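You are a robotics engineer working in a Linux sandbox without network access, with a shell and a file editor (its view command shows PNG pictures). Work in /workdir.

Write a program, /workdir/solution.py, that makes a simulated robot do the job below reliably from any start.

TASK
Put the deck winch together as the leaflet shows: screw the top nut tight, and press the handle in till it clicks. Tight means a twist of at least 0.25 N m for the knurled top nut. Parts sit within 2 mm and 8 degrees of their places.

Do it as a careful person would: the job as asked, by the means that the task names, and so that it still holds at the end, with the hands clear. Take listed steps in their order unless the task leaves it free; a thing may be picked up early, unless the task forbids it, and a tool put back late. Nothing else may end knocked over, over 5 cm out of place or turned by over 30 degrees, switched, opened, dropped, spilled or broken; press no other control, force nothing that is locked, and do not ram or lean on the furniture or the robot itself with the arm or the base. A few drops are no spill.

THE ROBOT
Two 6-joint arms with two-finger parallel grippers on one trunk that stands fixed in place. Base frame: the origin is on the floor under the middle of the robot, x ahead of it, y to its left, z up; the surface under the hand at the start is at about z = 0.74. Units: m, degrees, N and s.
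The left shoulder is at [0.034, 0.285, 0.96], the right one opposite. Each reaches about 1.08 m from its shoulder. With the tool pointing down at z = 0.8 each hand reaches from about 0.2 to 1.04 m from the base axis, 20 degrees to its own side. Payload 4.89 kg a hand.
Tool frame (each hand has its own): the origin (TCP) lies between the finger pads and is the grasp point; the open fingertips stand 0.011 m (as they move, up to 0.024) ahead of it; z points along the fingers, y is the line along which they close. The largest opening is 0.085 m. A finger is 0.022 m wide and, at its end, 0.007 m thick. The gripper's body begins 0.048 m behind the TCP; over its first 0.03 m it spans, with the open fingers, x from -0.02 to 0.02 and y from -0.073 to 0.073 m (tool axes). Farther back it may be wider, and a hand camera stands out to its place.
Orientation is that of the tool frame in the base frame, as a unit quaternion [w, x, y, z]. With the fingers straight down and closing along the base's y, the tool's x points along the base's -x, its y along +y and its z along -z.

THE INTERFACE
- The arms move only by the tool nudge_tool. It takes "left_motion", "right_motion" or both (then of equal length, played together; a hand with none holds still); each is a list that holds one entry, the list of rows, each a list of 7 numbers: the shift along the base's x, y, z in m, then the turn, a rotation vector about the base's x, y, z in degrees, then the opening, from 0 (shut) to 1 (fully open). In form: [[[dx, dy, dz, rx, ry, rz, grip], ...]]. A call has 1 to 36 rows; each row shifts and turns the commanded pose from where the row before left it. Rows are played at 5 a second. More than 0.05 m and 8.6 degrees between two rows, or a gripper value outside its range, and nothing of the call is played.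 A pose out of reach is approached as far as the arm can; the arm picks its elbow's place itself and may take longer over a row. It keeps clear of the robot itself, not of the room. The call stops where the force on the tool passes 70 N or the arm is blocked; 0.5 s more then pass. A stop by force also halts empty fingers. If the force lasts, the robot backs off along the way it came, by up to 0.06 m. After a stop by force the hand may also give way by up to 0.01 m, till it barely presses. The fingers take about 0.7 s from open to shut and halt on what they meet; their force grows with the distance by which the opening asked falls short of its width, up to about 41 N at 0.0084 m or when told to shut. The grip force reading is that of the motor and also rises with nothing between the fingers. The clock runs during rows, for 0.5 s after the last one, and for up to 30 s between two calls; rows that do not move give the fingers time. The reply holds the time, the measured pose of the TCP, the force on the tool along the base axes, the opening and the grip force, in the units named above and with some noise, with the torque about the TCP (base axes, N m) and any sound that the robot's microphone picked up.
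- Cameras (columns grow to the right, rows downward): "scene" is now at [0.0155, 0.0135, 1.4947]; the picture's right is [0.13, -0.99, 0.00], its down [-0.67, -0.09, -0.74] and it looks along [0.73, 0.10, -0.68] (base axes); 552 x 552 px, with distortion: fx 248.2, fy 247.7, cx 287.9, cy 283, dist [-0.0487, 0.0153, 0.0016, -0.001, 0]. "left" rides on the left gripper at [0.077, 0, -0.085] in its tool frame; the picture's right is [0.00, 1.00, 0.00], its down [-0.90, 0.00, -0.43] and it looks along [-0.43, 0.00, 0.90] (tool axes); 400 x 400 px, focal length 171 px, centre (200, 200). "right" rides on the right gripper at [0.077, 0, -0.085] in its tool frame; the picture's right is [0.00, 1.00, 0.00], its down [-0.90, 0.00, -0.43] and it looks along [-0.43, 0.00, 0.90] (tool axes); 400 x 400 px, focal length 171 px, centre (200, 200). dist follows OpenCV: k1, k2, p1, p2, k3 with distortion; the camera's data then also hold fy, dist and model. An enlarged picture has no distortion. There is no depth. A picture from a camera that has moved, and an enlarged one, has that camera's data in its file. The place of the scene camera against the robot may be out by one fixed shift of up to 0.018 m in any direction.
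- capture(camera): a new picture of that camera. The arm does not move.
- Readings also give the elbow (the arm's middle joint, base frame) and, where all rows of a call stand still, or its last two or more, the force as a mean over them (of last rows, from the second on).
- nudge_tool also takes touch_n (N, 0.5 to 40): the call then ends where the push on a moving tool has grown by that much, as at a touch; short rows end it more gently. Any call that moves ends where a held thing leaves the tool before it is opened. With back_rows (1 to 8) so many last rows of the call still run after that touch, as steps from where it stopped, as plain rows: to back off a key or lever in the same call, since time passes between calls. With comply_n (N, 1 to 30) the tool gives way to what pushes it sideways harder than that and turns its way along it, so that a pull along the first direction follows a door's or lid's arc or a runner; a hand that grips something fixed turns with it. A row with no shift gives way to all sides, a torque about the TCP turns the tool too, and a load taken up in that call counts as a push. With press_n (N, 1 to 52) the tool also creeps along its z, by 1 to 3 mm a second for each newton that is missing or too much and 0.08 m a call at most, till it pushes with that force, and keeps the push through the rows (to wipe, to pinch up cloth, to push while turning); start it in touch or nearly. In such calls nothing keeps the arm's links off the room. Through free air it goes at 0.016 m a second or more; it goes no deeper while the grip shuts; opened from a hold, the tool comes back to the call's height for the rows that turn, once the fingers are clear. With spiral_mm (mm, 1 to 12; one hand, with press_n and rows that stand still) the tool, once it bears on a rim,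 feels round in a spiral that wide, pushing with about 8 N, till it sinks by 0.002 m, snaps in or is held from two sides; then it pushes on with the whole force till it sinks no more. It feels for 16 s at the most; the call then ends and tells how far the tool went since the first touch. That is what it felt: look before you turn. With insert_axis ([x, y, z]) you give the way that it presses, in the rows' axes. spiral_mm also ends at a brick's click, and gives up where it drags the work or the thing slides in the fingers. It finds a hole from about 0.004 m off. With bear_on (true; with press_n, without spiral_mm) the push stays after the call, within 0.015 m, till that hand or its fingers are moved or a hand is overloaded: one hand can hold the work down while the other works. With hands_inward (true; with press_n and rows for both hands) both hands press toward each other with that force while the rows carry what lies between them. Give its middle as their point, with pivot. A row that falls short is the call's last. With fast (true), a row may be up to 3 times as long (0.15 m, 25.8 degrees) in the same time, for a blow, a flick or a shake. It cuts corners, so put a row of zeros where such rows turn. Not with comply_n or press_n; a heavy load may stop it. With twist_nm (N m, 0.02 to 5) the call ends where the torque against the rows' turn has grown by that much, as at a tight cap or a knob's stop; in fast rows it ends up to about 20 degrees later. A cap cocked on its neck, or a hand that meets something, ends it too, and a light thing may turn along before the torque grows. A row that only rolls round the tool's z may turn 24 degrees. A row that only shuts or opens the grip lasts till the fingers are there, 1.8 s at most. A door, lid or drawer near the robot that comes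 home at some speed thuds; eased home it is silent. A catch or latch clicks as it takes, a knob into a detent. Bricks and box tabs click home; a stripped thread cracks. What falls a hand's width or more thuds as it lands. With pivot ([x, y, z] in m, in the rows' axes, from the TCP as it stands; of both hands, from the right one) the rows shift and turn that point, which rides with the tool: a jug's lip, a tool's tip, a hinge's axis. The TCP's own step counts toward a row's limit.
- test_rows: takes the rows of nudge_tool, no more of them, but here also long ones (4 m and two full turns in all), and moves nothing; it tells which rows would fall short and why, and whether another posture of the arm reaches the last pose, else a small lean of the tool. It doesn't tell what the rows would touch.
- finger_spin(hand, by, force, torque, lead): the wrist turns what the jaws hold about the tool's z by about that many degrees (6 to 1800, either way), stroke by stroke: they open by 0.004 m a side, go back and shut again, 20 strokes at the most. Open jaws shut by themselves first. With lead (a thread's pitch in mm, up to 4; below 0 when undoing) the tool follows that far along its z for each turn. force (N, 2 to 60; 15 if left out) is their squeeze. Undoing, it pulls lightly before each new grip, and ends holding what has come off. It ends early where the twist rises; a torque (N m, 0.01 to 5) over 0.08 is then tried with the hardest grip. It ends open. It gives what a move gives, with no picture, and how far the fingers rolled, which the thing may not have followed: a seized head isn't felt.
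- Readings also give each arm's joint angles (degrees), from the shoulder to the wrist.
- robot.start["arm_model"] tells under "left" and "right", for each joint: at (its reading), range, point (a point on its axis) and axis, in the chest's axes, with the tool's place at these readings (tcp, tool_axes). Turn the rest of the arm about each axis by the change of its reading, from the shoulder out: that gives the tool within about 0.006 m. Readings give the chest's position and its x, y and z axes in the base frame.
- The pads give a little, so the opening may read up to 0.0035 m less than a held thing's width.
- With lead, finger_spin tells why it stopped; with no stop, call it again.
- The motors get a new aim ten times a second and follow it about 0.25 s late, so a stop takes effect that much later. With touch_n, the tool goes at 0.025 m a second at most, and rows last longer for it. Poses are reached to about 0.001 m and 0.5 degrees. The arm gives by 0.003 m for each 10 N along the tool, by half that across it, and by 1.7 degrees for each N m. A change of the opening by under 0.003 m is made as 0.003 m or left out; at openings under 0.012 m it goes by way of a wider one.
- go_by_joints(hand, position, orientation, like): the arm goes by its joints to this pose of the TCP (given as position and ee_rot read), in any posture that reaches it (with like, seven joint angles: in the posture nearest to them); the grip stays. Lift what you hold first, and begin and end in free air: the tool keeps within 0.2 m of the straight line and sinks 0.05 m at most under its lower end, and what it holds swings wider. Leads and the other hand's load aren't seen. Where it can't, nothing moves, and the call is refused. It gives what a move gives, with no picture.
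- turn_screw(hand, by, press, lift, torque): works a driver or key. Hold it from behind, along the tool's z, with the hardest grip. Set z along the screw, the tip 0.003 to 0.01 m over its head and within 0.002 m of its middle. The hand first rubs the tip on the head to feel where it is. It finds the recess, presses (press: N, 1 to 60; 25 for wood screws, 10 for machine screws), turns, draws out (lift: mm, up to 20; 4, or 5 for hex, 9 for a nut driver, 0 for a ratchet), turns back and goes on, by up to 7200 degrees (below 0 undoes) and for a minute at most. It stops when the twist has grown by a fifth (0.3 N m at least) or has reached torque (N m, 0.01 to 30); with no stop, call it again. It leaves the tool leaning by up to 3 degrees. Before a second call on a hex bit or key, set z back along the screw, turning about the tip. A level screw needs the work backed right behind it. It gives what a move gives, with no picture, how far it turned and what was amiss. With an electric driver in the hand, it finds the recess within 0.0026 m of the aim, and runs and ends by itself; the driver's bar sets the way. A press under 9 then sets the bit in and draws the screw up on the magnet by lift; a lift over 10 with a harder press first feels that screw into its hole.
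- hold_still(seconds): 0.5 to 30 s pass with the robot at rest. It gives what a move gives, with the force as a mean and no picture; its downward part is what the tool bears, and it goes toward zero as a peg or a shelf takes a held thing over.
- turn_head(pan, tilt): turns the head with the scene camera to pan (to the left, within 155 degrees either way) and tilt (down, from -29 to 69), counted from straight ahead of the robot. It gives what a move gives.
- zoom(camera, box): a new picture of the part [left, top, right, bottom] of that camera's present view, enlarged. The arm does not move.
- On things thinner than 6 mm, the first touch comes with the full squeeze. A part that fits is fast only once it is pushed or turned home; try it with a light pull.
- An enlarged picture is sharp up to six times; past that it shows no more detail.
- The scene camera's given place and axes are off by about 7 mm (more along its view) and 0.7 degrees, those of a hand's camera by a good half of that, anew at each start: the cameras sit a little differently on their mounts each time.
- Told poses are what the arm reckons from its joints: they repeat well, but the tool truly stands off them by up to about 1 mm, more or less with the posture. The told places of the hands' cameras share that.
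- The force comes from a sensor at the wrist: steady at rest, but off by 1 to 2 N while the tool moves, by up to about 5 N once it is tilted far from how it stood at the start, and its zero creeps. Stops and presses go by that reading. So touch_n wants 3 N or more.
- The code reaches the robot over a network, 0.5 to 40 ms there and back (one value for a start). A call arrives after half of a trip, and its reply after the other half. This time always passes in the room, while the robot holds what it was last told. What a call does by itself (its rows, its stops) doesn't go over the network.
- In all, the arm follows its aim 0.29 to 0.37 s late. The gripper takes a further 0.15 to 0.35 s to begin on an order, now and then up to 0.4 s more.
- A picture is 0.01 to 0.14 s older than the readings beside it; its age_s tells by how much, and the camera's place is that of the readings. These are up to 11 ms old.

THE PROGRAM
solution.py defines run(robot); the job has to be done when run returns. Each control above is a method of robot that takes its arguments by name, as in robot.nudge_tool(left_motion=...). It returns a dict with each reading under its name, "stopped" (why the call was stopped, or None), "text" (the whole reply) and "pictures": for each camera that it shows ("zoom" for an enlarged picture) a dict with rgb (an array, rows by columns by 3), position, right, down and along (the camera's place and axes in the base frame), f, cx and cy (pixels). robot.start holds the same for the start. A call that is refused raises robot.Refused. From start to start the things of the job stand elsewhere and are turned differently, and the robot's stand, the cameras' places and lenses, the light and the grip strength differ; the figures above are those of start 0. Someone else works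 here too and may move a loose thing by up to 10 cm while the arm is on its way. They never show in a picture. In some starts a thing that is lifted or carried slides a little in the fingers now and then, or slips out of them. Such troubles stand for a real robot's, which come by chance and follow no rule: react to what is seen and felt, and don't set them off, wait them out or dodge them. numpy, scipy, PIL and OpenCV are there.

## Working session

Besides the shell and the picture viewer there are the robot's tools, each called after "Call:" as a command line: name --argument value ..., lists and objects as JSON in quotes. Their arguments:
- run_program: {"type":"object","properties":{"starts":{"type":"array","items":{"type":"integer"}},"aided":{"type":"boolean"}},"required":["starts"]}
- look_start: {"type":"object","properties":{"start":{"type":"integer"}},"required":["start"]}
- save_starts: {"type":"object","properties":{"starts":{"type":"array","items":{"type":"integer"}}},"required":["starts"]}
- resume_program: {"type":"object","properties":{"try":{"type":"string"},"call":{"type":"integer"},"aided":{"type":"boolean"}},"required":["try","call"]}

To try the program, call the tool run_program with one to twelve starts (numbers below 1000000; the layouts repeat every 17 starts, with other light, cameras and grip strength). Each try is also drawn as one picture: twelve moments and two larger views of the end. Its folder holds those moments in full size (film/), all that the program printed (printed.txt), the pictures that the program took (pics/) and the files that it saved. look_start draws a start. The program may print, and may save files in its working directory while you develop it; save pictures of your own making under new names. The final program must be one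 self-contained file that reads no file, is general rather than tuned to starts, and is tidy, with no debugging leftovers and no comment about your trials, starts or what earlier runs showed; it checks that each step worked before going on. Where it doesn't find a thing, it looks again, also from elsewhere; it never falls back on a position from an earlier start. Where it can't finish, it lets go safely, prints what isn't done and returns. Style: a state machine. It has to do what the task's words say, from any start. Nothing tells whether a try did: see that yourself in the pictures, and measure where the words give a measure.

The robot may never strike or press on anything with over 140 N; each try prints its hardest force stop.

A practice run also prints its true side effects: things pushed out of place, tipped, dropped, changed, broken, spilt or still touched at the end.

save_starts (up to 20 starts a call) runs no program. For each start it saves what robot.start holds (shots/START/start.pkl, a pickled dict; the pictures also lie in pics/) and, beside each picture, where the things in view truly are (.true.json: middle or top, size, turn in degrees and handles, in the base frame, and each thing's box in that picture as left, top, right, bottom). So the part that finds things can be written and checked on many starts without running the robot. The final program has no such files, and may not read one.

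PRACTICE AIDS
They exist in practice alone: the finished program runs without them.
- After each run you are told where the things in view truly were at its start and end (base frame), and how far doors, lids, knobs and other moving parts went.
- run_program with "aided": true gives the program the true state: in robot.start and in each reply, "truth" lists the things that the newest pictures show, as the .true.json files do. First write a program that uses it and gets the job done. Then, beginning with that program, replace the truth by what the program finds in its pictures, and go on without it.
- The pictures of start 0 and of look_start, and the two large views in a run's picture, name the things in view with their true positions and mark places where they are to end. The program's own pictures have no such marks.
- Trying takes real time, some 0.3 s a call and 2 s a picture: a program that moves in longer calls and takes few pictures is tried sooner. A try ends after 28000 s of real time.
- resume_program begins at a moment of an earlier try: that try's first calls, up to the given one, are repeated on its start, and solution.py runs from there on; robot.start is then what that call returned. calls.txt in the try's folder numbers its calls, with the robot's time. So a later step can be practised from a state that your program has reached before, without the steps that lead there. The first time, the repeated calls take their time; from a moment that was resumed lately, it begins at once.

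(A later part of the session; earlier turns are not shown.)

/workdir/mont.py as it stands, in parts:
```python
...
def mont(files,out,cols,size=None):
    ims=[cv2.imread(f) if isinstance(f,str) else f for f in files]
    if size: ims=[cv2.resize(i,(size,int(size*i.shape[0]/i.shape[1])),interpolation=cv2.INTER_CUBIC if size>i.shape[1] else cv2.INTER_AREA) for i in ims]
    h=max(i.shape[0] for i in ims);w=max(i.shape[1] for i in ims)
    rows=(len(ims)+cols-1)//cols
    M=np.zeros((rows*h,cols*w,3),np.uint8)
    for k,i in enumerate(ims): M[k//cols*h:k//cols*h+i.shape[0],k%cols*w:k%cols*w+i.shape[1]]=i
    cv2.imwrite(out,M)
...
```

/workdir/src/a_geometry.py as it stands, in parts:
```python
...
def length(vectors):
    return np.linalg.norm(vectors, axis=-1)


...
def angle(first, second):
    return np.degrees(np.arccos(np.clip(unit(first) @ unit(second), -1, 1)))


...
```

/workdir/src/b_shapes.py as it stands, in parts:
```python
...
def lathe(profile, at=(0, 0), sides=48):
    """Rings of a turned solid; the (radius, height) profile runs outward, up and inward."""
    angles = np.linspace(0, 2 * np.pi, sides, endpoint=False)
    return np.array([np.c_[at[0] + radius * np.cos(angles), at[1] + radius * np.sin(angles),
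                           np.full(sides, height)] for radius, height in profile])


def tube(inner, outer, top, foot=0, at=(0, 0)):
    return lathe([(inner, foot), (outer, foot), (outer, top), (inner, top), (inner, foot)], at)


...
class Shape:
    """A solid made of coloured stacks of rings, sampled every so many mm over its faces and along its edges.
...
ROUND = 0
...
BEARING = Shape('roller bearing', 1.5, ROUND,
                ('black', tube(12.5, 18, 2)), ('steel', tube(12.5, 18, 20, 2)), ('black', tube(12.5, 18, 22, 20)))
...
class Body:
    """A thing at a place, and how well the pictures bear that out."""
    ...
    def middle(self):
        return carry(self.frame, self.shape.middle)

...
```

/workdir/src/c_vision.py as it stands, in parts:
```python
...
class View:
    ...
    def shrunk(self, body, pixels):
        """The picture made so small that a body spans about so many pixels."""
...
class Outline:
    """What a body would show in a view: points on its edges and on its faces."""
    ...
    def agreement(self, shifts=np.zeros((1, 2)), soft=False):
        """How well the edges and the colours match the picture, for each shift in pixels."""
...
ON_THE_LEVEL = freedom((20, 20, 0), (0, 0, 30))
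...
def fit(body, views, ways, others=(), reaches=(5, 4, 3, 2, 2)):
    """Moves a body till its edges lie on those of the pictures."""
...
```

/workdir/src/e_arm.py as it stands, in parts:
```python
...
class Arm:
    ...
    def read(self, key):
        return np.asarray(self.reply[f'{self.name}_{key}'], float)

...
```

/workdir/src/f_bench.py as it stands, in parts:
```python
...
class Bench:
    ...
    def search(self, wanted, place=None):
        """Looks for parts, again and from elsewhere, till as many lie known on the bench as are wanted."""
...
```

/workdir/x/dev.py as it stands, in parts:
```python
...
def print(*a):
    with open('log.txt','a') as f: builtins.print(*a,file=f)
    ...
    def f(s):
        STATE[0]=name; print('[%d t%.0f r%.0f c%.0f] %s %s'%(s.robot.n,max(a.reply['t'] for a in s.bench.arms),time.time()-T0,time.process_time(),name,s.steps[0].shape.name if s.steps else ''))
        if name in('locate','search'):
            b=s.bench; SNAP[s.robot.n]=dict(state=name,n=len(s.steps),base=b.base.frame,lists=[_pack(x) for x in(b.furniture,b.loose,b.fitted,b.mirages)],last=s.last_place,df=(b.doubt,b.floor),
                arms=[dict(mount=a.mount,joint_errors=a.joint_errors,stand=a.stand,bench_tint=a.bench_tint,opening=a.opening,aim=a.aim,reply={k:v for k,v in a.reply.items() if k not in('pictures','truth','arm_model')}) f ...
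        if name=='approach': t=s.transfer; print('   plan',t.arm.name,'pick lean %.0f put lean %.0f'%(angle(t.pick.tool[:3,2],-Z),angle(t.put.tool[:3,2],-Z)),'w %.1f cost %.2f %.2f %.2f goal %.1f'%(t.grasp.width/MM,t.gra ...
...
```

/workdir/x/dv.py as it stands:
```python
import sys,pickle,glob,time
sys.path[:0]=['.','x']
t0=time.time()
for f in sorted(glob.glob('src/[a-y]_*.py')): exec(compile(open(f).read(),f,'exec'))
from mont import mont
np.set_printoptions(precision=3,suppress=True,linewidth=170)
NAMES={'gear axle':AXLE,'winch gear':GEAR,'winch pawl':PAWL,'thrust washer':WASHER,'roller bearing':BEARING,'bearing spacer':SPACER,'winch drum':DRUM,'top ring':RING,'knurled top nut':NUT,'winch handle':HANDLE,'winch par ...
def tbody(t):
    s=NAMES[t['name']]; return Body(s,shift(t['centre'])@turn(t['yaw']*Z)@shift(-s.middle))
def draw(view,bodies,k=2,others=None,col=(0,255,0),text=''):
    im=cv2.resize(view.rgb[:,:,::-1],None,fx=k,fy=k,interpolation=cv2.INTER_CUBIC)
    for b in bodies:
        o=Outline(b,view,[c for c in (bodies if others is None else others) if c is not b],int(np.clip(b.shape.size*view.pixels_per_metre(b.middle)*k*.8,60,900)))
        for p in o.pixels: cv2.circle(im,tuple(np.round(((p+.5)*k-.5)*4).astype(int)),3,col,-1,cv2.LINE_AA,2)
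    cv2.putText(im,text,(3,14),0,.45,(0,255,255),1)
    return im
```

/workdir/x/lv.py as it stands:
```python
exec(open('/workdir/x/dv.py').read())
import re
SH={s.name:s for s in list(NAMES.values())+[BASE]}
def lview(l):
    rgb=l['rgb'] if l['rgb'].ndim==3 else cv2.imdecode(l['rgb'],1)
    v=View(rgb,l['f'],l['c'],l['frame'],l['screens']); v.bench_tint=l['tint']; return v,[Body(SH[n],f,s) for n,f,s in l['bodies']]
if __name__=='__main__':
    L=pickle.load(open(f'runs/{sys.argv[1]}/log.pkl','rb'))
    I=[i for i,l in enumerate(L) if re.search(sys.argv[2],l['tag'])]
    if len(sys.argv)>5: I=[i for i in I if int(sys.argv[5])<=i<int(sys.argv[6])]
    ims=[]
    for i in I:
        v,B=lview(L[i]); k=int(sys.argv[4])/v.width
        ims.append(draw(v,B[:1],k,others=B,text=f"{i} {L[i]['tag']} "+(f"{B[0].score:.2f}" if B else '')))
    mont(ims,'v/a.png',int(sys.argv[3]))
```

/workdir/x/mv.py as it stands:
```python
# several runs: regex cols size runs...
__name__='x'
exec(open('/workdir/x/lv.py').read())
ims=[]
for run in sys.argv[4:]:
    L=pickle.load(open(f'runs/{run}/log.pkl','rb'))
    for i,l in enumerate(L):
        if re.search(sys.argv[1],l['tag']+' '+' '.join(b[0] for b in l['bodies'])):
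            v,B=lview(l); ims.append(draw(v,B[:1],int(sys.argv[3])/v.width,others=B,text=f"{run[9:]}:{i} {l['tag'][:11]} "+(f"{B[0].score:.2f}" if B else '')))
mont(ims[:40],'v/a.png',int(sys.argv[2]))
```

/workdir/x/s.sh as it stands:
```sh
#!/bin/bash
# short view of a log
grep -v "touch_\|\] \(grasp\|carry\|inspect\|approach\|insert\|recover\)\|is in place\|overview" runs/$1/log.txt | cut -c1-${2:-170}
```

Call:
run_program --starts '[0,3,5,7,8,10,11,12,13,15,16]' --aided true

```text
start 0: the program ran to its end; ended at 1827 s after 601 calls; force stops 0; side effects: none; picture: runs/014_start0/film.png
truly, at the start (base frame, m): gear axle middle [0.672, 0.081, 0.754], turned 74.0 degrees; winch gear middle [0.614, 0.266, 0.747], turned -126.0 degrees; winch pawl middle [0.665, 0.044, 0.75], turned 99.0 degrees; roller bearing middle [0.726, -0.145, 0.751], turned 110.0 degrees; gear axle middle [0.685, -0.032, 0.754], turned -62.0 degrees; winch gear middle [0.803, 0.405, 0.747], turned -32.0 degrees; winch pawl middle [0.79, -0.22, 0.75], turned -3.0 degrees; roller bearing middle [0.999, 0.055, 0.751], turned 39.0 degrees; thrust washer middle [0.858, 0.267, 0.763], turned -90.0 degrees; bearing spacer middle [0.76, -0.261, 0.746], turned -3.0 degrees; winch drum middle [0.581, -0.243, 0.784], turned 33.0 degrees; top ring middle [0.855, 0.175, 0.765], turned -90.0 degrees; knurled top nut middle [0.796, 0.086, 0.755], turned -40.0 degrees; winch handle middle [0.89, -0.088, 0.757], turned 83.0 degrees
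truly, at the end (base frame, m): winch gear middle [0.79, 0.032, 0.781], turned 174.0 degrees; winch pawl middle [0.757, 0.004, 0.774], turned 90.0 degrees; roller bearing middle [0.79, 0.0, 0.84], turned 123.0 degrees; winch pawl middle [0.823, -0.004, 0.774], turned -90.0 degrees; roller bearing middle [0.79, 0.0, 0.806], turned 81.0 degrees; thrust washer middle [0.79, 0.0, 0.792], turned -135.0 degrees; bearing spacer middle [0.79, 0.0, 0.823], turned 13.0 degrees; winch drum middle [0.79, -0.001, 0.809], turned 55.0 degrees; top ring middle [0.79, -0.001, 0.857], turned -100.0 degrees; knurled top nut middle [0.79, 0.0, 0.867], turned -168.0 degrees; winch handle middle [0.79, -0.077, 0.908], turned -90.0 degrees; anchor down button middle [0.53, -0.746, 0.778], slid to -0.0 (shut 0.0, open 0.003)
truly, parts that move: anchor down button slides from 0 (shut) to 3 (open) mm: -0 at the start, -0 to -0 on the way, -0 at the end
left 0

start 3: the program ran to its end; ended at 1030 s after 381 calls; force stops 0; side effects: none; picture: runs/014_start3/film.png
truly, at the start (base frame, m): gear axle middle [0.624, -0.043, 0.754], turned 134.0 degrees; winch gear middle [0.599, 0.459, 0.747], turned -155.0 degrees; winch pawl middle [0.821, 0.091, 0.75], turned 82.0 degrees; roller bearing middle [0.562, -0.01, 0.751], turned -163.0 degrees; winch gear middle [0.759, 0.462, 0.747], turned 59.0 degrees; winch pawl middle [0.633, -0.082, 0.75], turned -55.0 degrees; roller bearing middle [0.816, -0.051, 0.751], turned -161.0 degrees; thrust washer middle [0.778, 0.328, 0.763], turned -95.0 degrees; bearing spacer middle [0.968, 0.018, 0.746], turned 105.0 degrees; winch drum middle [0.615, -0.214, 0.784], turned -101.0 degrees; top ring middle [0.768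, 0.237, 0.765], turned -95.0 degrees; knurled top nut middle [0.568, 0.16, 0.746], turned 179.0 degrees; winch handle middle [0.76, -0.249, 0.789], turned -94.0 degrees; handle rest middle [0.774, -0.275, 0.754], turned -74.0 degrees; leaflet middle [0.984, -0.271, 0.873], turned -89.0 degrees; winch parts board middle [0.726, 0.28, 0.753], turned -95.0 degrees
truly, at the end (base frame, m): gear axle middle [0.74, 0.082, 0.778], turned 81.0 degrees; winch gear middle [0.74, 0.018, 0.781], turned -99.0 degrees; roller bearing middle [0.74, 0.05, 0.84], turned -154.0 degrees; winch gear middle [0.74, 0.082, 0.781], turned -39.0 degrees; winch pawl middle [0.773, 0.046, 0.774], turned -90.0 degrees; thrust washer middle [0.74, 0.05, 0.792], turned -144.0 degrees; bearing spacer middle [0.74, 0.05, 0.823], turned 117.0 degrees; winch drum middle [0.74, 0.05, 0.809], turned -71.0 degrees; top ring middle [0.74, 0.049, 0.857], turned -110.0 degrees; knurled top nut middle [0.74, 0.05, 0.867], turned -141.0 degrees; winch handle middle [0.74, -0.027, 0.908], turned -90.0 degrees; anchor down button middle [0.48, -0.696, 0.778], slid to -0.0 (shut 0.0, open 0.003)
truly, parts that move: anchor down button slides from 0 (shut) to 3 (open) mm: -0 at the start, -0 to -0 on the way, -0 at the end
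left 0

start 5: the program ran to its end; ended at 1671 s after 548 calls; force stops 0; side effects: none; picture: runs/014_start5/film.png
truly, at the start (base frame, m): gear axle middle [0.656, 0.058, 0.754], turned -93.0 degrees; winch gear middle [0.836, 0.522, 0.747], turned -167.0 degrees; winch pawl middle [0.726, 0.027, 0.75], turned -169.0 degrees; roller bearing middle [0.846, -0.132, 0.751], turned 140.0 degrees; gear axle middle [0.736, -0.014, 0.754], turned -134.0 degrees; winch gear middle [0.81, 0.444, 0.747], turned 158.0 degrees; roller bearing middle [0.789, -0.056, 0.751], turned 8.0 degrees; thrust washer middle [0.885, 0.328, 0.763], turned -84.0 degrees; bearing spacer middle [0.992, 0.053, 0.746], turned 174.0 degrees; winch drum middle [0.687, -0.214, 0.784], turned 95.0 degrees; top ring middle [0.892, 0.236, 0.765], turned -84.0 degrees; knurled top nut middle [0.687, 0.232, 0.746], turned 69.0 degrees; winch handle middle [0.878, -0.369, 0.756], turned 97.0 degrees; winch parts board middle [0.843, 0.271, 0.753], turned -84.0 degrees
truly, at the end (base frame, m): gear axle middle [0.84, 0.082, 0.778], turned -148.0 degrees; winch gear middle [0.84, 0.018, 0.781], turned -100.0 degrees; winch pawl middle [0.807, 0.055, 0.774], turned 90.0 degrees; roller bearing middle [0.84, 0.05, 0.828], turned 75.0 degrees; gear axle middle [0.84, 0.018, 0.778], turned -82.0 degrees; winch gear middle [0.84, 0.083, 0.781], turned 81.0 degrees; roller bearing middle [0.84, 0.05, 0.806], turned 57.0 degrees; thrust washer middle [0.84, 0.05, 0.792], turned -134.0 degrees; bearing spacer middle [0.992, 0.053, 0.746], turned 174.0 degrees; winch drum middle [0.687, -0.214, 0.784], turned 95.0 degrees; top ring middle [0.892, 0.236, 0.765], turned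 -84.0 degrees; knurled top nut middle [0.687, 0.232, 0.746], turned 69.0 degrees; winch handle middle [0.878, -0.369, 0.756], turned 97.0 degrees; anchor down button middle [0.58, -0.696, 0.778], slid to -0.0 (shut 0.0, open 0.003)
truly, parts that move: anchor down button slides from 0 (shut) to 3 (open) mm: -0 at the start, -0 to -0 on the way, -0 at the end
left 7

start 7: the program ran to its end; ended at 1150 s after 410 calls; force stops 0; side effects: none; picture: runs/014_start7/film.png
truly, at the start (base frame, m): winch gear middle [0.715, 0.279, 0.747], turned -116.0 degrees; winch pawl middle [0.575, -0.137, 0.75], turned -11.0 degrees; roller bearing middle [0.884, -0.051, 0.751], turned 178.0 degrees; gear axle middle [0.574, -0.091, 0.754], turned -74.0 degrees; winch gear middle [0.958, -0.116, 0.747], turned 14.0 degrees; winch pawl middle [0.612, -0.128, 0.75], turned 111.0 degrees; roller bearing middle [0.698, -0.29, 0.751], turned 131.0 degrees; thrust washer middle [0.799, 0.145, 0.763], turned -90.0 degrees; bearing spacer middle [0.617, -0.219, 0.746], turned 176.0 degrees; winch drum middle [0.629, -0.391, 0.784], turned -91.0 degrees; top ring middle [0.796, 0.053, 0.765], turned -90.0 degrees; knurled top nut middle [0.564, 0.047, 0.746], turned 16.0 degrees; winch handle middle [0.806, -0.404, 0.789], turned -80.0 degrees; winch parts board middle [0.751, 0.093, 0.753], turned -90.0 degrees; handle rest middle [0.808, -0.433, 0.754], turned -85.0 degrees
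truly, at the end (base frame, m): winch gear middle [0.74, -0.068, 0.781], turned 176.0 degrees; winch pawl middle [0.773, -0.104, 0.774], turned -90.0 degrees; roller bearing middle [0.74, -0.1, 0.806], turned 171.0 degrees; gear axle middle [0.74, -0.132, 0.778], turned -15.0 degrees; winch pawl middle [0.707, -0.096, 0.774], turned 90.0 degrees; roller bearing middle [0.74, -0.1, 0.84], turned 145.0 degrees; thrust washer middle [0.74, -0.1, 0.792], turned -129.0 degrees; bearing spacer middle [0.74, -0.1, 0.823], turned -176.0 degrees; winch drum middle [0.74, -0.099, 0.809], turned -59.0 degrees; top ring middle [0.74, -0.1, 0.857], turned -110.0 degrees; knurled top nut middle [0.74, -0.1, 0.867], turned 35.0 degrees; winch handle middle [0.74, -0.177, 0.908], turned -90.0 degrees
truly, parts that move: anchor down button slides from 0 (shut) to 3 (open) mm: -0 at the start, -0 to -0 on the way, -0 at the end
left 0

start 8: the program ran to its end; ended at 1634 s after 530 calls; force stops 0; side effects: none; picture: runs/014_start8/film.png
truly, at the start (base frame, m): winch gear middle [0.446, 0.303, 0.747], turned 56.0 degrees; winch pawl middle [0.653, 0.44, 0.75], turned -121.0 degrees; roller bearing middle [0.558, 0.016, 0.751], turned 119.0 degrees; gear axle middle [0.58, 0.094, 0.754], turned 146.0 degrees; winch gear middle [0.478, 0.178, 0.747], turned -123.0 degrees; roller bearing middle [0.595, -0.141, 0.751], turned -170.0 degrees; thrust washer middle [0.752, 0.312, 0.763], turned -92.0 degrees; bearing spacer middle [0.699, -0.082, 0.746], turned 120.0 degrees; winch drum middle [0.632, -0.292, 0.784], turned -111.0 degrees; top ring middle [0.745, 0.221, 0.765], turned -92.0 degrees; knurled top nut middle [0.821, 0.059, 0.746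], turned 83.0 degrees; winch handle middle [0.765, -0.411, 0.798], turned -91.0 degrees; winch parts board middle [0.702, 0.262, 0.753], turned -92.0 degrees
truly, at the end (base frame, m): winch gear middle [0.69, 0.018, 0.781], turned 81.0 degrees; roller bearing middle [0.69, 0.05, 0.806], turned 114.0 degrees; gear axle middle [0.69, 0.018, 0.778], turned -169.0 degrees; winch gear middle [0.69, 0.082, 0.781], turned 172.0 degrees; winch pawl middle [0.657, 0.054, 0.774], turned 90.0 degrees; roller bearing middle [0.69, 0.05, 0.828], turned 92.0 degrees; thrust washer middle [0.69, 0.05, 0.792], turned -162.0 degrees; bearing spacer middle [0.699, -0.082, 0.746], turned 120.0 degrees; winch drum middle [0.632, -0.292, 0.784], turned -111.0 degrees; top ring middle [0.745, 0.221, 0.765], turned -92.0 degrees; knurled top nut middle [0.821, 0.059, 0.746], turned 83.0 degrees; winch handle middle [0.765, -0.411, 0.798], turned -91.0 degrees; anchor down button middle [0.43, -0.696, 0.778], slid to -0.0 (shut 0.0, open 0.003)
truly, parts that move: anchor down button slides from 0 (shut) to 3 (open) mm: -0 at the start, -0 to -0 on the way, -0 at the end
left 7

start 10: the program ran to its end; ended at 1418 s after 477 calls; force stops 0; side effects: none; picture: runs/014_start10/film.png
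truly, at the start (base frame, m): gear axle middle [0.679, 0.006, 0.754], turned -124.0 degrees; winch gear middle [0.556, 0.154, 0.747], turned -17.0 degrees; roller bearing middle [0.787, -0.173, 0.751], turned -152.0 degrees; winch gear middle [0.693, 0.409, 0.747], turned 114.0 degrees; roller bearing middle [0.933, -0.137, 0.751], turned 13.0 degrees; thrust washer middle [0.851, 0.241, 0.763], turned -98.0 degrees; bearing spacer middle [0.691, -0.109, 0.746], turned 104.0 degrees; winch drum middle [0.571, -0.309, 0.784], turned 92.0 degrees; top ring middle [0.835, 0.151, 0.765], turned -98.0 degrees; knurled top nut middle [0.721, -0.101, 0.76], turned -128.0 degrees; winch handle middle [0.62, -0.127, 0.755], turned 73.0 degrees
truly, at the end (base frame, m): winch gear middle [0.789, -0.018, 0.781], turned -74.0 degrees; roller bearing middle [0.79, -0.05, 0.806], turned -147.0 degrees; winch gear middle [0.79, -0.082, 0.781], turned 172.0 degrees; thrust washer middle [0.79, -0.05, 0.792], turned -135.0 degrees; bearing spacer middle [0.79, -0.05, 0.823], turned 35.0 degrees; winch drum middle [0.791, -0.05, 0.809], turned 115.0 degrees; top ring middle [0.79, -0.05, 0.857], turned -111.0 degrees; knurled top nut middle [0.79, -0.05, 0.867], turned -70.0 degrees; winch handle middle [0.789, -0.127, 0.908], turned -91.0 degrees
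truly, parts that move: anchor down button slides from 0 (shut) to 3 (open) mm: -0 at the start, -0 to -0 on the way, -0 at the end
left 0

start 11: the program ran to its end; ended at 1325 s after 452 calls; force stops 0; side effects: none; picture: runs/014_start11/film.png
truly, at the start (base frame, m): gear axle middle [0.747, 0.296, 0.754], turned -11.0 degrees; winch gear middle [0.638, 0.029, 0.747], turned -119.0 degrees; winch pawl middle [0.778, 0.031, 0.75], turned -10.0 degrees; roller bearing middle [0.992, -0.056, 0.751], turned -144.0 degrees; gear axle middle [0.878, 0.022, 0.754], turned 157.0 degrees; winch gear middle [0.798, 0.337, 0.747], turned 178.0 degrees; winch pawl middle [0.627, -0.285, 0.75], turned 111.0 degrees; roller bearing middle [0.875, -0.172, 0.751], turned -9.0 degrees; thrust washer middle [0.842, 0.221, 0.763], turned -91.0 degrees; bearing spacer middle [0.958, 0.026, 0.746], turned -180.0 degrees; winch drum middle [0.761, -0.459, 0.784], turned 175.0 degrees; top ring middle [0.838, 0.129, 0.765], turned -91.0 degrees; knurled top nut middle [0.55, 0.167, 0.746], turned 176.0 degrees; winch handle middle [0.726, -0.155, 0.755], turned 141.0 degrees; handle rest middle [0.875, -0.36, 0.754], turned -90.0 degrees; leaflet middle [1.026, -0.339, 0.873], turned -92.0 degrees
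truly, at the end (base frame, m): winch gear middle [0.79, -0.018, 0.781], turned -158.0 degrees; winch gear middle [0.79, -0.082, 0.781], turned -99.0 degrees; winch pawl middle [0.823, -0.054, 0.774], turned -90.0 degrees; roller bearing middle [0.79, -0.05, 0.84], turned 2.0 degrees; thrust washer middle [0.79, -0.05, 0.792], turned -131.0 degrees; winch drum middle [0.791, -0.05, 0.809], turned -150.0 degrees; top ring middle [0.79, -0.05, 0.857], turned -108.0 degrees; knurled top nut middle [0.79, -0.05, 0.867], turned -156.0 degrees; winch handle middle [0.789, -0.127, 0.908], turned -90.0 degrees
truly, parts that move: anchor down button slides from 0 (shut) to 3 (open) mm: -0 at the start, -0 to -0 on the way, -0 at the end
left 0

start 12: the program ran to its end; ended at 827 s after 313 calls; force stops 0; side effects: none; picture: runs/014_start12/film.png
truly, at the start (base frame, m): gear axle middle [0.528, 0.162, 0.754], turned -73.0 degrees; winch gear middle [0.511, 0.09, 0.747], turned 6.0 degrees; winch pawl middle [0.678, -0.137, 0.75], turned -60.0 degrees; roller bearing middle [0.574, -0.163, 0.751], turned 108.0 degrees; gear axle middle [0.525, -0.096, 0.754], turned 34.0 degrees; winch gear middle [0.501, 0.207, 0.747], turned -40.0 degrees; winch pawl middle [0.5, 0.04, 0.75], turned 136.0 degrees; roller bearing middle [0.497, -0.007, 0.751], turned -81.0 degrees; thrust washer middle [0.708, 0.267, 0.763], turned -90.0 degrees; bearing spacer middle [0.841, -0.017, 0.746], turned 70.0 degrees; winch drum middle [0.536, -0.385, 0.784], turned 38.0 degrees; top ring middle [0.705, 0.175, 0.765], turned -90.0 degrees; knurled top nut middle [0.776, -0.013, 0.746], turned -105.0 degrees; winch handle middle [0.699, -0.411, 0.755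], turned -106.0 degrees; winch parts board middle [0.66, 0.215, 0.753], turned -90.0 degrees; handle rest middle [0.714, -0.295, 0.754], turned -103.0 degrees
truly, at the end (base frame, m): winch gear middle [0.64, -0.031, 0.781], turned 51.0 degrees; winch pawl middle [0.673, -0.004, 0.774], turned -90.0 degrees; roller bearing middle [0.574, -0.163, 0.751], turned 108.0 degrees; gear axle middle [0.64, 0.032, 0.778], turned -11.0 degrees; winch gear middle [0.64, 0.032, 0.781], turned -99.0 degrees; winch pawl middle [0.748, -0.298, 0.745], turned 169.0 degrees; roller bearing middle [0.497, -0.007, 0.751], turned -81.0 degrees; thrust washer middle [0.708, 0.267, 0.763], turned -90.0 degrees; bearing spacer middle [0.841, -0.017, 0.746], turned 70.0 degrees; winch drum middle [0.536, -0.385, 0.784], turned 38.0 degrees; top ring middle [0.705, 0.175, 0.765], turned -90.0 degrees; knurled top nut middle [0.776, -0.013, 0.746], turned -105.0 degrees; winch handle middle [0.501, -0.24, 0.755], turned -16.0 degrees
truly, parts that move: anchor down button slides from 0 (shut) to 3 (open) mm: -0 at the start, -0 to -0 on the way, -0 at the end
left 9

start 13: the program ran to its end; ended at 1631 s after 538 calls; force stops 0; side effects: none; picture: runs/014_start13/film.png
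truly, at the start (base frame, m): gear axle middle [0.447, 0.09, 0.754], turned -62.0 degrees; winch gear middle [0.454, 0.034, 0.747], turned -76.0 degrees; winch pawl middle [0.84, -0.051, 0.75], turned 92.0 degrees; roller bearing middle [0.663, -0.4, 0.751], turned 4.0 degrees; gear axle middle [0.725, 0.29, 0.754], turned 125.0 degrees; winch gear middle [0.755, 0.363, 0.747], turned 86.0 degrees; winch pawl middle [0.813, -0.135, 0.75], turned -87.0 degrees; roller bearing middle [0.764, -0.198, 0.751], turned 89.0 degrees; thrust washer middle [0.758, 0.217, 0.763], turned -90.0 degrees; bearing spacer middle [0.898, -0.017, 0.746], turned -110.0 degrees; winch drum middle [0.56, -0.207, 0.784], turned -88.0 degrees; top ring middle [0.755, 0.125, 0.765], turned -90.0 degrees; knurled top nut middle [0.617, 0.342, 0.746], turned -96.0 degrees; winch handle middle [0.61, -0.028, 0.755], turned 97.0 degrees; winch parts board middle [0.71, 0.165, 0.753], turned -90.0 degrees; handle rest middle [0.775, -0.36, 0.754], turned -90.0 degrees
truly, at the end (base frame, m): gear axle middle [0.69, -0.018, 0.778], turned -106.0 degrees; winch gear middle [0.69, -0.018, 0.781], turned -129.0 degrees; winch pawl middle [0.657, -0.046, 0.774], turned 89.0 degrees; roller bearing middle [0.69, -0.05, 0.806], turned 23.0 degrees; gear axle middle [0.69, -0.082, 0.778], turned -157.0 degrees; winch gear middle [0.69, -0.082, 0.781], turned 141.0 degrees; winch pawl middle [0.723, -0.054, 0.774], turned -90.0 degrees; roller bearing middle [0.69, -0.05, 0.828], turned 154.0 degrees; thrust washer middle [0.69, -0.05, 0.792], turned -137.0 degrees; bearing spacer middle [0.898, -0.017, 0.746], turned -110.0 degrees; winch drum middle [0.56, -0.207, 0.784], turned -88.0 degrees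; top ring middle [0.755, 0.125, 0.765], turned -90.0 degrees; knurled top nut middle [0.617, 0.342, 0.746], turned -96.0 degrees; winch handle middle [0.61, -0.028, 0.755], turned 97.0 degrees
truly, parts that move: anchor down button slides from 0 (shut) to 3 (open) mm: -0 at the start, -0 to -0 on the way, -0 at the end
left 7

start 15: the program ran to its end; ended at 1291 s after 465 calls; force stops 0; side effects: none; picture: runs/014_start15/film.png
truly, at the start (base frame, m): gear axle middle [0.488, 0.117, 0.754], turned -67.0 degrees; winch gear middle [0.494, 0.163, 0.747], turned 56.0 degrees; winch pawl middle [0.695, -0.263, 0.75], turned -77.0 degrees; roller bearing middle [0.432, -0.076, 0.751], turned -57.0 degrees; gear axle middle [0.567, -0.213, 0.754], turned 44.0 degrees; winch gear middle [0.727, 0.335, 0.747], turned 85.0 degrees; roller bearing middle [0.611, -0.355, 0.751], turned -24.0 degrees; thrust washer middle [0.722, 0.153, 0.763], turned -91.0 degrees; bearing spacer middle [0.8, -0.097, 0.746], turned 79.0 degrees; winch drum middle [0.54, -0.519, 0.784], turned -175.0 degrees; top ring middle [0.718, 0.061, 0.765], turned -91.0 degrees; knurled top nut middle [0.869, -0.141, 0.746], turned 137.0 degrees; winch handle middle [0.578, -0.105, 0.755], turned 98.0 degrees; handle rest middle [0.775, -0.46, 0.754], turned -90.0 degrees; winch parts board middle [0.673, 0.102, 0.753], turned -91.0 degrees; leaflet middle [0.928, -0.448, 0.873], turned -93.0 degrees
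truly, at the end (base frame, m): gear axle middle [0.69, -0.118, 0.778], turned -118.0 degrees; winch gear middle [0.69, -0.182, 0.781], turned 81.0 degrees; winch pawl middle [0.723, -0.154, 0.774], turned -90.0 degrees; roller bearing middle [0.69, -0.15, 0.84], turned -53.0 degrees; gear axle middle [0.69, -0.182, 0.778], turned 42.0 degrees; winch gear middle [0.69, -0.118, 0.781], turned -8.0 degrees; thrust washer middle [0.69, -0.15, 0.792], turned -109.0 degrees; bearing spacer middle [0.69, -0.15, 0.823], turned 74.0 degrees; winch drum middle [0.69, -0.15, 0.809], turned -137.0 degrees; top ring middle [0.69, -0.15, 0.857], turned -101.0 degrees; knurled top nut middle [0.69, -0.15, 0.867], turned -180.0 degrees; winch handle middle [0.69, -0.227, 0.908], turned -90.0 degrees
truly, parts that move: anchor down button slides from 0 (shut) to 3 (open) mm: -0 at the start, -0 to -0 on the way, -0 at the end
left 0

start 16: the program ran to its end; ended at 1494 s after 593 calls; force stops 0; side effects: winch bearing0 on the floor; picture: runs/014_start16/film.png
truly, at the start (base frame, m): winch gear middle [0.551, 0.249, 0.747], turned 151.0 degrees; winch pawl middle [0.537, -0.084, 0.75], turned -72.0 degrees; roller bearing middle [0.563, -0.155, 0.751], turned 153.0 degrees; gear axle middle [0.594, 0.064, 0.754], turned 148.0 degrees; winch gear middle [0.51, -0.025, 0.747], turned -170.0 degrees; winch pawl middle [0.655, -0.336, 0.75], turned 130.0 degrees; roller bearing middle [0.835, -0.098, 0.751], turned 97.0 degrees; thrust washer middle [0.758, 0.117, 0.763], turned -90.0 degrees; bearing spacer middle [0.624, -0.469, 0.746], turned 66.0 degrees; winch drum middle [0.528, -0.272, 0.784], turned 30.0 degrees; top ring middle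 [0.755, 0.025, 0.765], turned -90.0 degrees; knurled top nut middle [0.614, -0.006, 0.754], turned 79.0 degrees; winch handle middle [0.783, -0.376, 0.792], turned -76.0 degrees; winch parts board middle [0.71, 0.065, 0.753], turned -90.0 degrees; handle rest middle [0.775, -0.46, 0.754], turned -90.0 degrees
truly, at the end (base frame, m): winch gear middle [0.69, -0.118, 0.781], turned 81.0 degrees; winch pawl middle [0.657, -0.146, 0.774], turned 89.0 degrees; roller bearing middle [0.731, -0.79, 0.018], turned -38.0 degrees; winch gear middle [0.69, -0.181, 0.781], turned -129.0 degrees; winch pawl middle [0.723, -0.154, 0.774], turned -90.0 degrees; roller bearing middle [0.69, -0.15, 0.806], turned 91.0 degrees; thrust washer middle [0.69, -0.15, 0.792], turned -126.0 degrees; bearing spacer middle [0.69, -0.15, 0.823], turned 99.0 degrees; winch drum middle [0.528, -0.272, 0.784], turned 30.0 degrees; top ring middle [0.755, 0.025, 0.765], turned -90.0 degrees; knurled top nut middle [0.614, -0.006, 0.754], turned 79.0 degrees; winch handle middle [0.499, 0.242, 0.781], turned -76.0 degrees
truly, parts that move: anchor down button slides from 0 (shut) to 3 (open) mm: -0 at the start, -0 to -0 on the way, -0 at the end
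left 5
```

```bash
cd /workdir; cp solution.py keep/v014.py; x/s.sh 014_start5 | grep -v "known\|\] locate" | awk '/study roller/{f=1} f' | head -60
```

```text
   study roller bearing 0.52 [789.2 -56.1 751. ] yaw -11 tilt 0 err [ 0.2 -0.1  0. ] tt 0
   plan left pick lean 0 put lean 0 w 36.0 cost 0.10 0.09 0.27 goal 0.0 
   load True 0.72 [ 0.15 -0.05  0.11 -0.1   0.77 -0.03] nominal err [-0.9 -0.4  0. ] tt 0
   260 press_=9 spiral=2 [-1.65  0.38 -0.29 -0.48 -0.66 -0.15] F [ 1.4 -0.5  0.9] M [ 0.09  0.13 -0.01] w 34.8 47.7 ['the left tool went since the first touch: [-0.001, 0
   sits False 0.66 [-0.    0.   -2.48  0.19  0.58  0.79] err [ 0.1 -0.4  0. ] tt 0
Setback: the roller bearing does not show in its seat.
   study None err [ 0.1 -0.4  0. ] tt 0
Setback: the roller bearing is not where it was seen.
[266 t709 r777 c84] search roller bearing
   study roller bearing 0.57 [ 846.1 -133.2  751. ] yaw -13 tilt 0 err [ 0.1 -1.2  0. ] tt 0
   plan right pick lean 10 put lean 10 w 36.0 cost 0.27 0.02 0.30 goal 0.0 
   load True 0.66 [ 0.64  0.28  0.43  0.2   0.7  -0.04] nominal err [0.5 0.2 0.2] tt 0
   349 press_=9 spiral=2 [ 0.24 -0.01 19.7   0.45 -0.56 -0.7 ] F [6.3 0.3 9.3] M [0.18 0.23 0.06] w 34.8 44.8 ['the right tool went since the first touch: [-0.0002, -0.00
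   351 press_=9 spiral=3 [ 0.54 -0.21 19.2   0.35 -0.31  2.4 ] F [ 1.9 -0.1  1.6] M [0.06 0.11 0.03] w 34.8 45.9 ['the right tool went since the first touch: [0.0004, -0.
   353 press_=9 spiral=4 [ 1.44  0.69 18.7   0.21  0.52  1.44] F [-12.   -6.9   6.7] M [-0.04  0.2   0.05] w 34.8 45.6 ['the right tool went since the first touch: [0.001
Setback: the roller bearing does not go in.
[355 t972 r1191 c127] gauge roller bearing
   gauged 0.62 [ 1.01  0.24 -3.32  0.81  0.46  1.21] err [-0.6  0.2 -0.5] tt 1
   365 press_=9 spiral=2 [-0.34  0.59 21.49 -0.17 -0.13 -0.06] F [ 0.4 -0.1  0.6] M [0.05 0.1  0.01] w 34.8 44.9 ['the right tool went since the first touch: [0.0, 0.0001
   367 press_=9 spiral=3 [-0.45  0.99 21.28 -0.54  0.1  -1.01] F [ 0.6 -0.2  1. ] M [0.05 0.11 0.01] w 34.8 45.3 ['the right tool went since the first touch: [0.0, 0.0004
   369 press_=9 spiral=4 [-0.94  0.19 21.28 -0.5  -0.48 -1.47] F [1.1 0.2 0.6] M [ 0.04  0.08 -0.01] w 34.8 45.7 ['the right tool went since the first touch: [-0.0009, -0
Setback: the roller bearing does not go in.
[371 t1018 r1284 c130] put_aside roller bearing
[372 t1022 r1291 c130] set_down roller bearing
   study roller bearing 0.58 [660.3  39.3 751. ] yaw 17 tilt 0 err [0.3 0.3 0. ] tt 0
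   plan left pick lean 0 put lean 0 w 36.0 cost 0.10 0.01 0.30 goal 0.0 
   load True 0.71 [ 0.47 -0.01  0.33 -0.07  0.75 -0.05] nominal err [-0.8 -0.6 -0.5] tt 0
   393 press_=9 spiral=2 [-0.83 -0.25 21.75 -0.06 -0.33 -0.39] F [3.  0.3 1.7] M [-0.04  0.33  0.  ] w 34.8 48.0 ['the left tool went since the first touch: [-0.0008, 0.0
   395 press_=9 spiral=3 [ 0.06 -0.05 21.25  0.17 -0.1  -1.42] F [1.1 0.5 1.4] M [0.   0.18 0.01] w 34.8 48.2 ['the left tool went since the first touch: [0.0009, -0.0001
   397 press_=9 spiral=4 [-0.93  0.35 21.05 -0.06 -0.45 -1.76] F [ 3.1 -0.1  2.2] M [ 0.    0.24 -0.01] w 34.8 47.5 ['the left tool went since the first touch: [-0.0008, 
Setback: the roller bearing does not go in.
[399 t1109 r1441 c135] gauge roller bearing
   gauged 0.64 [ 1.14 -0.04 -1.34 -0.17  1.09 -4.55] err [-1.1 -0.   0.5] tt 0
   409 press_=9 spiral=2 [-1.45 -0.61 22.46 -0.04 -0.46 -0.25] F [2.  0.2 1.4] M [-0.1   0.27  0.02] w 34.8 47.7 ['the left tool went since the first touch: [-0.0009, -0.
   411 press_=9 spiral=3 [-0.45 -1.21 20.86  0.61  0.52 -3.17] F [-11.2   8.2   7.9] M [ 0.06  0.42 -0.05] w 34.8 47.1 ['the left tool went since the first touch: [0.0009
   413 press_=9 spiral=4 [-1.55 -1.01 20.66  0.45 -0.03 -3.18] F [ 3.  -0.5  1.9] M [0.04 0.22 0.01] w 34.8 47.3 ['the left tool went since the first touch: [-0.0009, 0.0
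Setback: the roller bearing does not go in.
[415 t1172 r1572 c137] put_aside roller bearing
[416 t1176 r1579 c137] set_down roller bearing
   study roller bearing 0.55 [661.   40.6 751. ] yaw 8 tilt 0 err [ 0.  -0.4  0. ] tt 0
   plan left pick lean 0 put lean 0 w 36.0 cost 0.10 0.06 0.36 goal 0.0 
   load True 0.71 [ 0.8   0.05  0.57 -0.07  0.77 -0.05] nominal err [-0.  -0.2 -0.3] tt 0
   436 press_=9 spiral=2 [-0.52 -0.   22.15 -0.02 -0.47  0.68] F [2.8 0.  2.6] M [-0.02  0.23  0.01] w 34.8 47.5 ['the left tool went since the first touch: [-0.0009, 0.0
   438 press_=9 spiral=3 [-0.22 -0.   21.65  0.11 -0.07  0.09] F [1.1 0.  1.9] M [0.1  0.17 0.01] w 34.8 47.7 ['the left tool went since the first touch: [0.0003, 0.0001,
   440 press_=9 spiral=4 [ 0.18 -0.2  21.34  0.02  0.26 -0.38] F [ 0.8 -0.5  2.1] M [0.1  0.25 0.02] w 34.8 47.6 ['the left tool went since the first touch: [0.0007, -0.0
Setback: the roller bearing does not go in.
[442 t1249 r1708 c142] gauge roller bearing
   gauged 0.64 [ 1.66 -0.06 -1.32  0.31  0.35 -4.17] err [-0.9 -0.9  0.5] tt 0
   452 press_=9 spiral=2 [-0.31  1.72 22.55 -0.92 -0.06  0.8 ] F [2.5 1.2 8.7] M [ 0.12  0.32 -0.03] w 34.8 48.1 ['the left tool went since the first touch: [-0.0001, 0.0
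   454 press_=9 spiral=3 [-1.01  1.62 22.55 -1.05 -0.4  -0.1 ] F [ 2.5 -0.7  0.8] M [ 0.11  0.28 -0.01] w 34.8 47.5 ['the left tool went since the first touch: [-0.0006, 
   456 press_=9 spiral=4 [ 0.18  1.42 21.45 -0.57  0.54  0.63] F [-8.5  5.8  6.5] M [0.21 0.22 0.  ] w 34.8 47.8 ['the left tool went since the first touch: [0.0011, -0.0
Setback: the roller bearing does not go in.
[458 t1326 r1816 c145] put_aside roller bearing
[459 t1330 r1820 c145] set_down roller bearing
   study roller bearing 0.58 [661.9  38.4 751. ] yaw -40 tilt 0 err [-0.1  0.4  0. ] tt 0
   plan left pick lean 0 put lean 0 w 36.0 cost 0.10 0.10 0.39 goal 0.0 
   load True 0.74 [0.42 0.   0.3  0.09 0.62 0.02] nominal err [-0.5 -0.6 -0.6] tt 0
   479 press_=9 spiral=2 [-0.7   0.03 17.85 -0.03 -0.42 -0.51] F [9.4 1.7 9.1] M [ 0.03  0.23 -0.08] w 34.8 48.1 ['the left tool went since the first touch: [-0.0005, 0.0
   481 press_=9 spiral=3 [ 0.4  -0.37 16.85  0.26  0.52  0.22] F [-15.2   8.3   9.7] M [0.19 0.24 0.03] w 34.8 47.5 ['the left tool went since the first touch: [0.0011, -
   483 press_=9 spiral=4 [-0.9   0.03 16.95  0.16  0.02  0.22] F [ 1.6 -0.3  1.2] M [0.1  0.15 0.  ] w 34.8 48.2 ['the left tool went since the first touch: [-0.001, 0.00
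```

```bash
cd /workdir && for s in 8 13; do x/s.sh 014_start$s 130| grep -v "known\|\] locate" | awk '/study roller/{f=1} f' | head -8; done; grep -h "study" runs/01[34]_*/log.txt | grep -v None | python -c "
import sys,re,collections,numpy as np
D=collections.defaultdict(list)
for l in sys.stdin:
    m=re.match(r'\s+study ([a-z ]+) ([\d.]+)',l); D[m[1]].append(float(m[2]))
for k,v in D.items(): print(k,len(v),np.percentile(v,[0,10,50,100]).round(2))"; python x/mv.py '^(inspect|locate).*bearing' 6 250 014_start5 014_start8 >/dev/null; python - <<'EOF'
__name__='x'
exec(open('/workdir/x/lv.py').read())
ims=[]
for run in '014_start5','014_start8','014_start13':
    L=pickle.load(open(f'runs/{run}/log.pkl','rb')); n=0
    for i,l in enumerate(L):
        if re.search('^(inspect|locate).*bearing',l['tag']+' '+' '.join(b[0] for b in l['bodies'])) and n<5:
            n+=1; v,B=lview(l); ims.append(draw(v,B[:1],300/v.width,others=B,text=f"{run[9:]}:{i} {l['tag'][:11]} "+(f"{B[0].score:.2f}" if B else '')))
mont(ims,'v/a.png',5)
EOF
```

```text
   study roller bearing 0.57 [558.6  15.5 751. ] yaw -44 tilt 0 err [ 0.6 -0.5  0. ] tt 0
   plan left pick lean 0 put lean 0 w 36.0 cost 0.10 0.00 0.28 goal 0.0 
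   load True 0.72 [ 0.47 -0.04  0.33  0.18  1.06 -0.04] nominal err [ 0.7  0.  -0.5] tt 0
   sits False 0.70 [ 0.    0.    2.16 -0.03 -0.82 -4.51] err [ 0.2 -0.  -0. ] tt 0
Setback: the roller bearing does not show in its seat.
   study None err [ 0.2 -0.  -0. ] tt 0
Setback: the roller bearing is not where it was seen.
[245 t634 r667 c66] search roller bearing
   study roller bearing 0.54 [ 663.3 -399.8  751. ] yaw 121 tilt 0 err [0.3 0.2 0. ] tt 0
   plan right pick lean 0 put lean 0 w 36.0 cost 0.10 0.01 0.28 goal 0.0 
   load True 0.75 [ 0.19 -0.07  0.13 -0.11  0.98 -0.04] nominal err [-0.2 -0.1  0.2] tt 0
   sits False 0.57 [-0.    0.    2.46 -0.15 -0.18 -0.52] err [0.1 0.3 0. ] tt 0
Setback: the roller bearing does not show in its seat.
   study None err [0.1 0.3 0. ] tt 0
Setback: the roller bearing is not where it was seen.
[250 t660 r701 c71] search roller bearing
gear axle 49 [0.59 0.8  0.91 0.99]
gear 38 [0.87 0.91 0.96 1.01]
pawl 97 [0.45 0.77 0.92 1.04]
thrust washer 16 [0.87 0.93 0.96 0.98]
roller bearing 47 [0.49 0.52 0.58 0.66]
bearing spacer 17 [0.75 0.92 1.01 1.03]
drum 12 [0.78 0.79 0.82 0.85]
top ring 11 [0.83 0.84 0.9  0.95]
top nut 13 [0.84 0.86 0.95 0.97]
handle 47 [0.79 0.82 0.86 0.96]
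```

View /workdir/v/a.png

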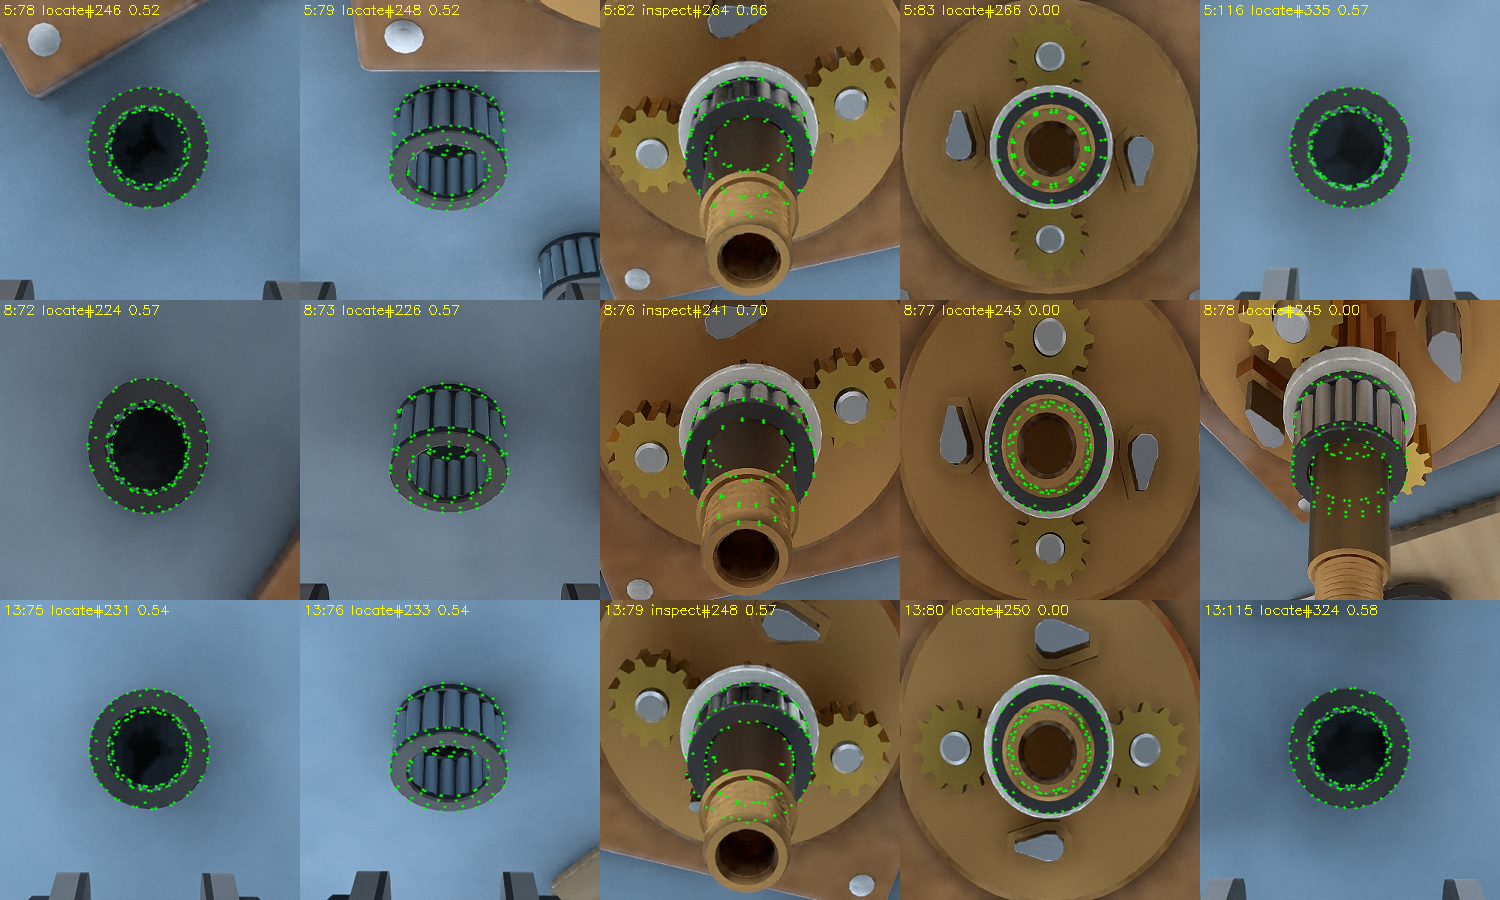

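```bash
cd /workdir && cat > x/bs.py <<'EOF'
__name__='x'
exec(open('/workdir/x/lv.py').read())
import os
if not os.path.exists('/tmp/bear.pkl'):
    S=[]
    for run in sorted(glob.glob('runs/01[34]_*')):
        L=pickle.load(open(f'{run}/log.pkl','rb')); n=0
        for i,l in enumerate(L):
            if re.search('^(inspect|locate).*bearing',l['tag']+' '+' '.join(b[0] for b in l['bodies'])) and n<8: n+=1; l['run']=run[5:]+':%d'%i; S.append(l)
    pickle.dump(S,open('/tmp/bear.pkl','wb'))
S=pickle.load(open('/tmp/bear.pkl','rb'))
V=[]
for l in S:
    v,B=lview(l); b=B[0]
    others=[Body(SH[n],f,s) for n,f,s in l['known']]; others=[o for o in others if length(o.middle-b.middle)>.008 and length(o.middle-b.middle)<.15]
    kind=('seat' if b.middle[2]>.79 else 'lying' if angle(b.axis,Z)>45 else 'table')+('-top' if angle(b.middle-v.eye,-Z)<12 else '-obl')
    V.append((kind,v,b,others))
def test(shape):
    import collections; D=collections.defaultdict(list)
    for kind,v,b,others in V:
        w=v.shrunk(b,260); f=fit(Body(shape,b.frame),[w],ON_THE_LEVEL,others,(3,2)); o=Outline(f,w,others)
        D[kind].append([*o.agreement()[:,0],o.share,f.score])
    for k in sorted(D): print('  ',k,len(D[k]),'mean',np.mean(D[k],0).round(2),'min',np.min(D[k],0).round(2))
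def mk(t=2,ro=17.4,ri=13,R=18,r=12.5): return Shape('roller bearing',1.5,ROUND,('black',tube(r,R,t)),('black',tube(r,R,22,22-t)),('steel',lathe([(ro,t),(ro,22-t)])),('steel',lathe([(ri,22-t),(ri,t)])))
EOF
cat > /tmp/t.py <<'EOF'
exec(open('/workdir/x/bs.py').read())
test(BEARING); print('new'); test(mk()); print('plain'); test(Shape('b',1.5,ROUND,('black',tube(12.5,18,22))))
EOF
python /tmp/t.py; grep -B8 " sits" runs/01[34]_*/log.txt | python -c "
import sys,re,collections,numpy as np
D=collections.defaultdict(list)
for l in sys.stdin:
    if m:=re.search(r'inspect (.*)',l): k=m[1]
    if m:=re.search(r'sits \w+ ([\d.]+) \[(.*?)\]',l): v=np.array(m[2].split(),float); D[k].append([float(m[1]),v[2],np.hypot(v[3],v[4]),v[5]])
np.set_printoptions(suppress=True)
for k,v in D.items(): print(k,len(v),np.min(v,0).round(2),np.max(v,0).round(2))"
```

```text
   seat-obl 29 mean [0.45 0.19 0.7  0.22] min [0.32 0.   0.51 0.1 ]
   seat-top 6 mean [0.72 0.25 0.75 0.34] min [0.62 0.1  0.72 0.26]
   table-obl 43 mean [0.53 0.47 0.8  0.43] min [0.16 0.08 0.72 0.09]
   table-top 42 mean [0.66 0.43 0.7  0.45] min [0.52 0.   0.65 0.15]
new
   seat-obl 29 mean [0.47 0.25 0.64 0.25] min [0.36 0.02 0.46 0.12]
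   seat-top 6 mean [0.7  0.39 0.65 0.41] min [0.57 0.   0.59 0.18]
   table-obl 43 mean [0.58 0.47 0.76 0.46] min [0.16 0.12 0.7  0.1 ]
   table-top 42 mean [0.66 0.65 0.64 0.58] min [0.53 0.   0.51 0.15]
plain
   seat-obl 29 mean [0.44 0.21 0.83 0.23] min [0.25 0.   0.59 0.09]
   seat-top 6 mean [0.77 0.4  0.98 0.47] min [0.68 0.   0.94 0.19]
   table-obl 43 mean [0.6  0.31 0.95 0.37] min [0.12 0.06 0.91 0.08]
   table-top 42 mean [0.69 0.65 0.99 0.64] min [0.41 0.   0.86 0.11]
gear axle 40 [  0.77  -1.12   0.39 -20.66] [ 0.99  0.79  2.6  21.84]
gear 38 [ 0.53 -1.33  0.37 -3.81] [ 0.9   1.42  5.5  30.36]
pawl 33 [ 0.   -0.87  0.   -3.49] [0.94 3.05 8.84 3.09]
thrust washer 15 [ 0.76 -0.98  1.17 -4.44] [0.96 0.65 4.1  2.85]
roller bearing 26 [ 0.54 -2.48  0.09 -9.25] [0.77 2.46 4.21 5.92]
bearing spacer 12 [ 0.8  -2.97  0.24 -5.94] [0.94 0.   3.96 4.34]
drum 11 [ 0.86 -0.42  0.08 -9.47] [0.94 1.61 0.71 5.72]
top ring 11 [ 0.75 -0.47  0.15 -9.73] [0.95 1.21 2.56 3.96]
top nut 11 [ 0.75 -1.16  0.34 -5.55] [0.83 0.48 3.94 5.52]
```

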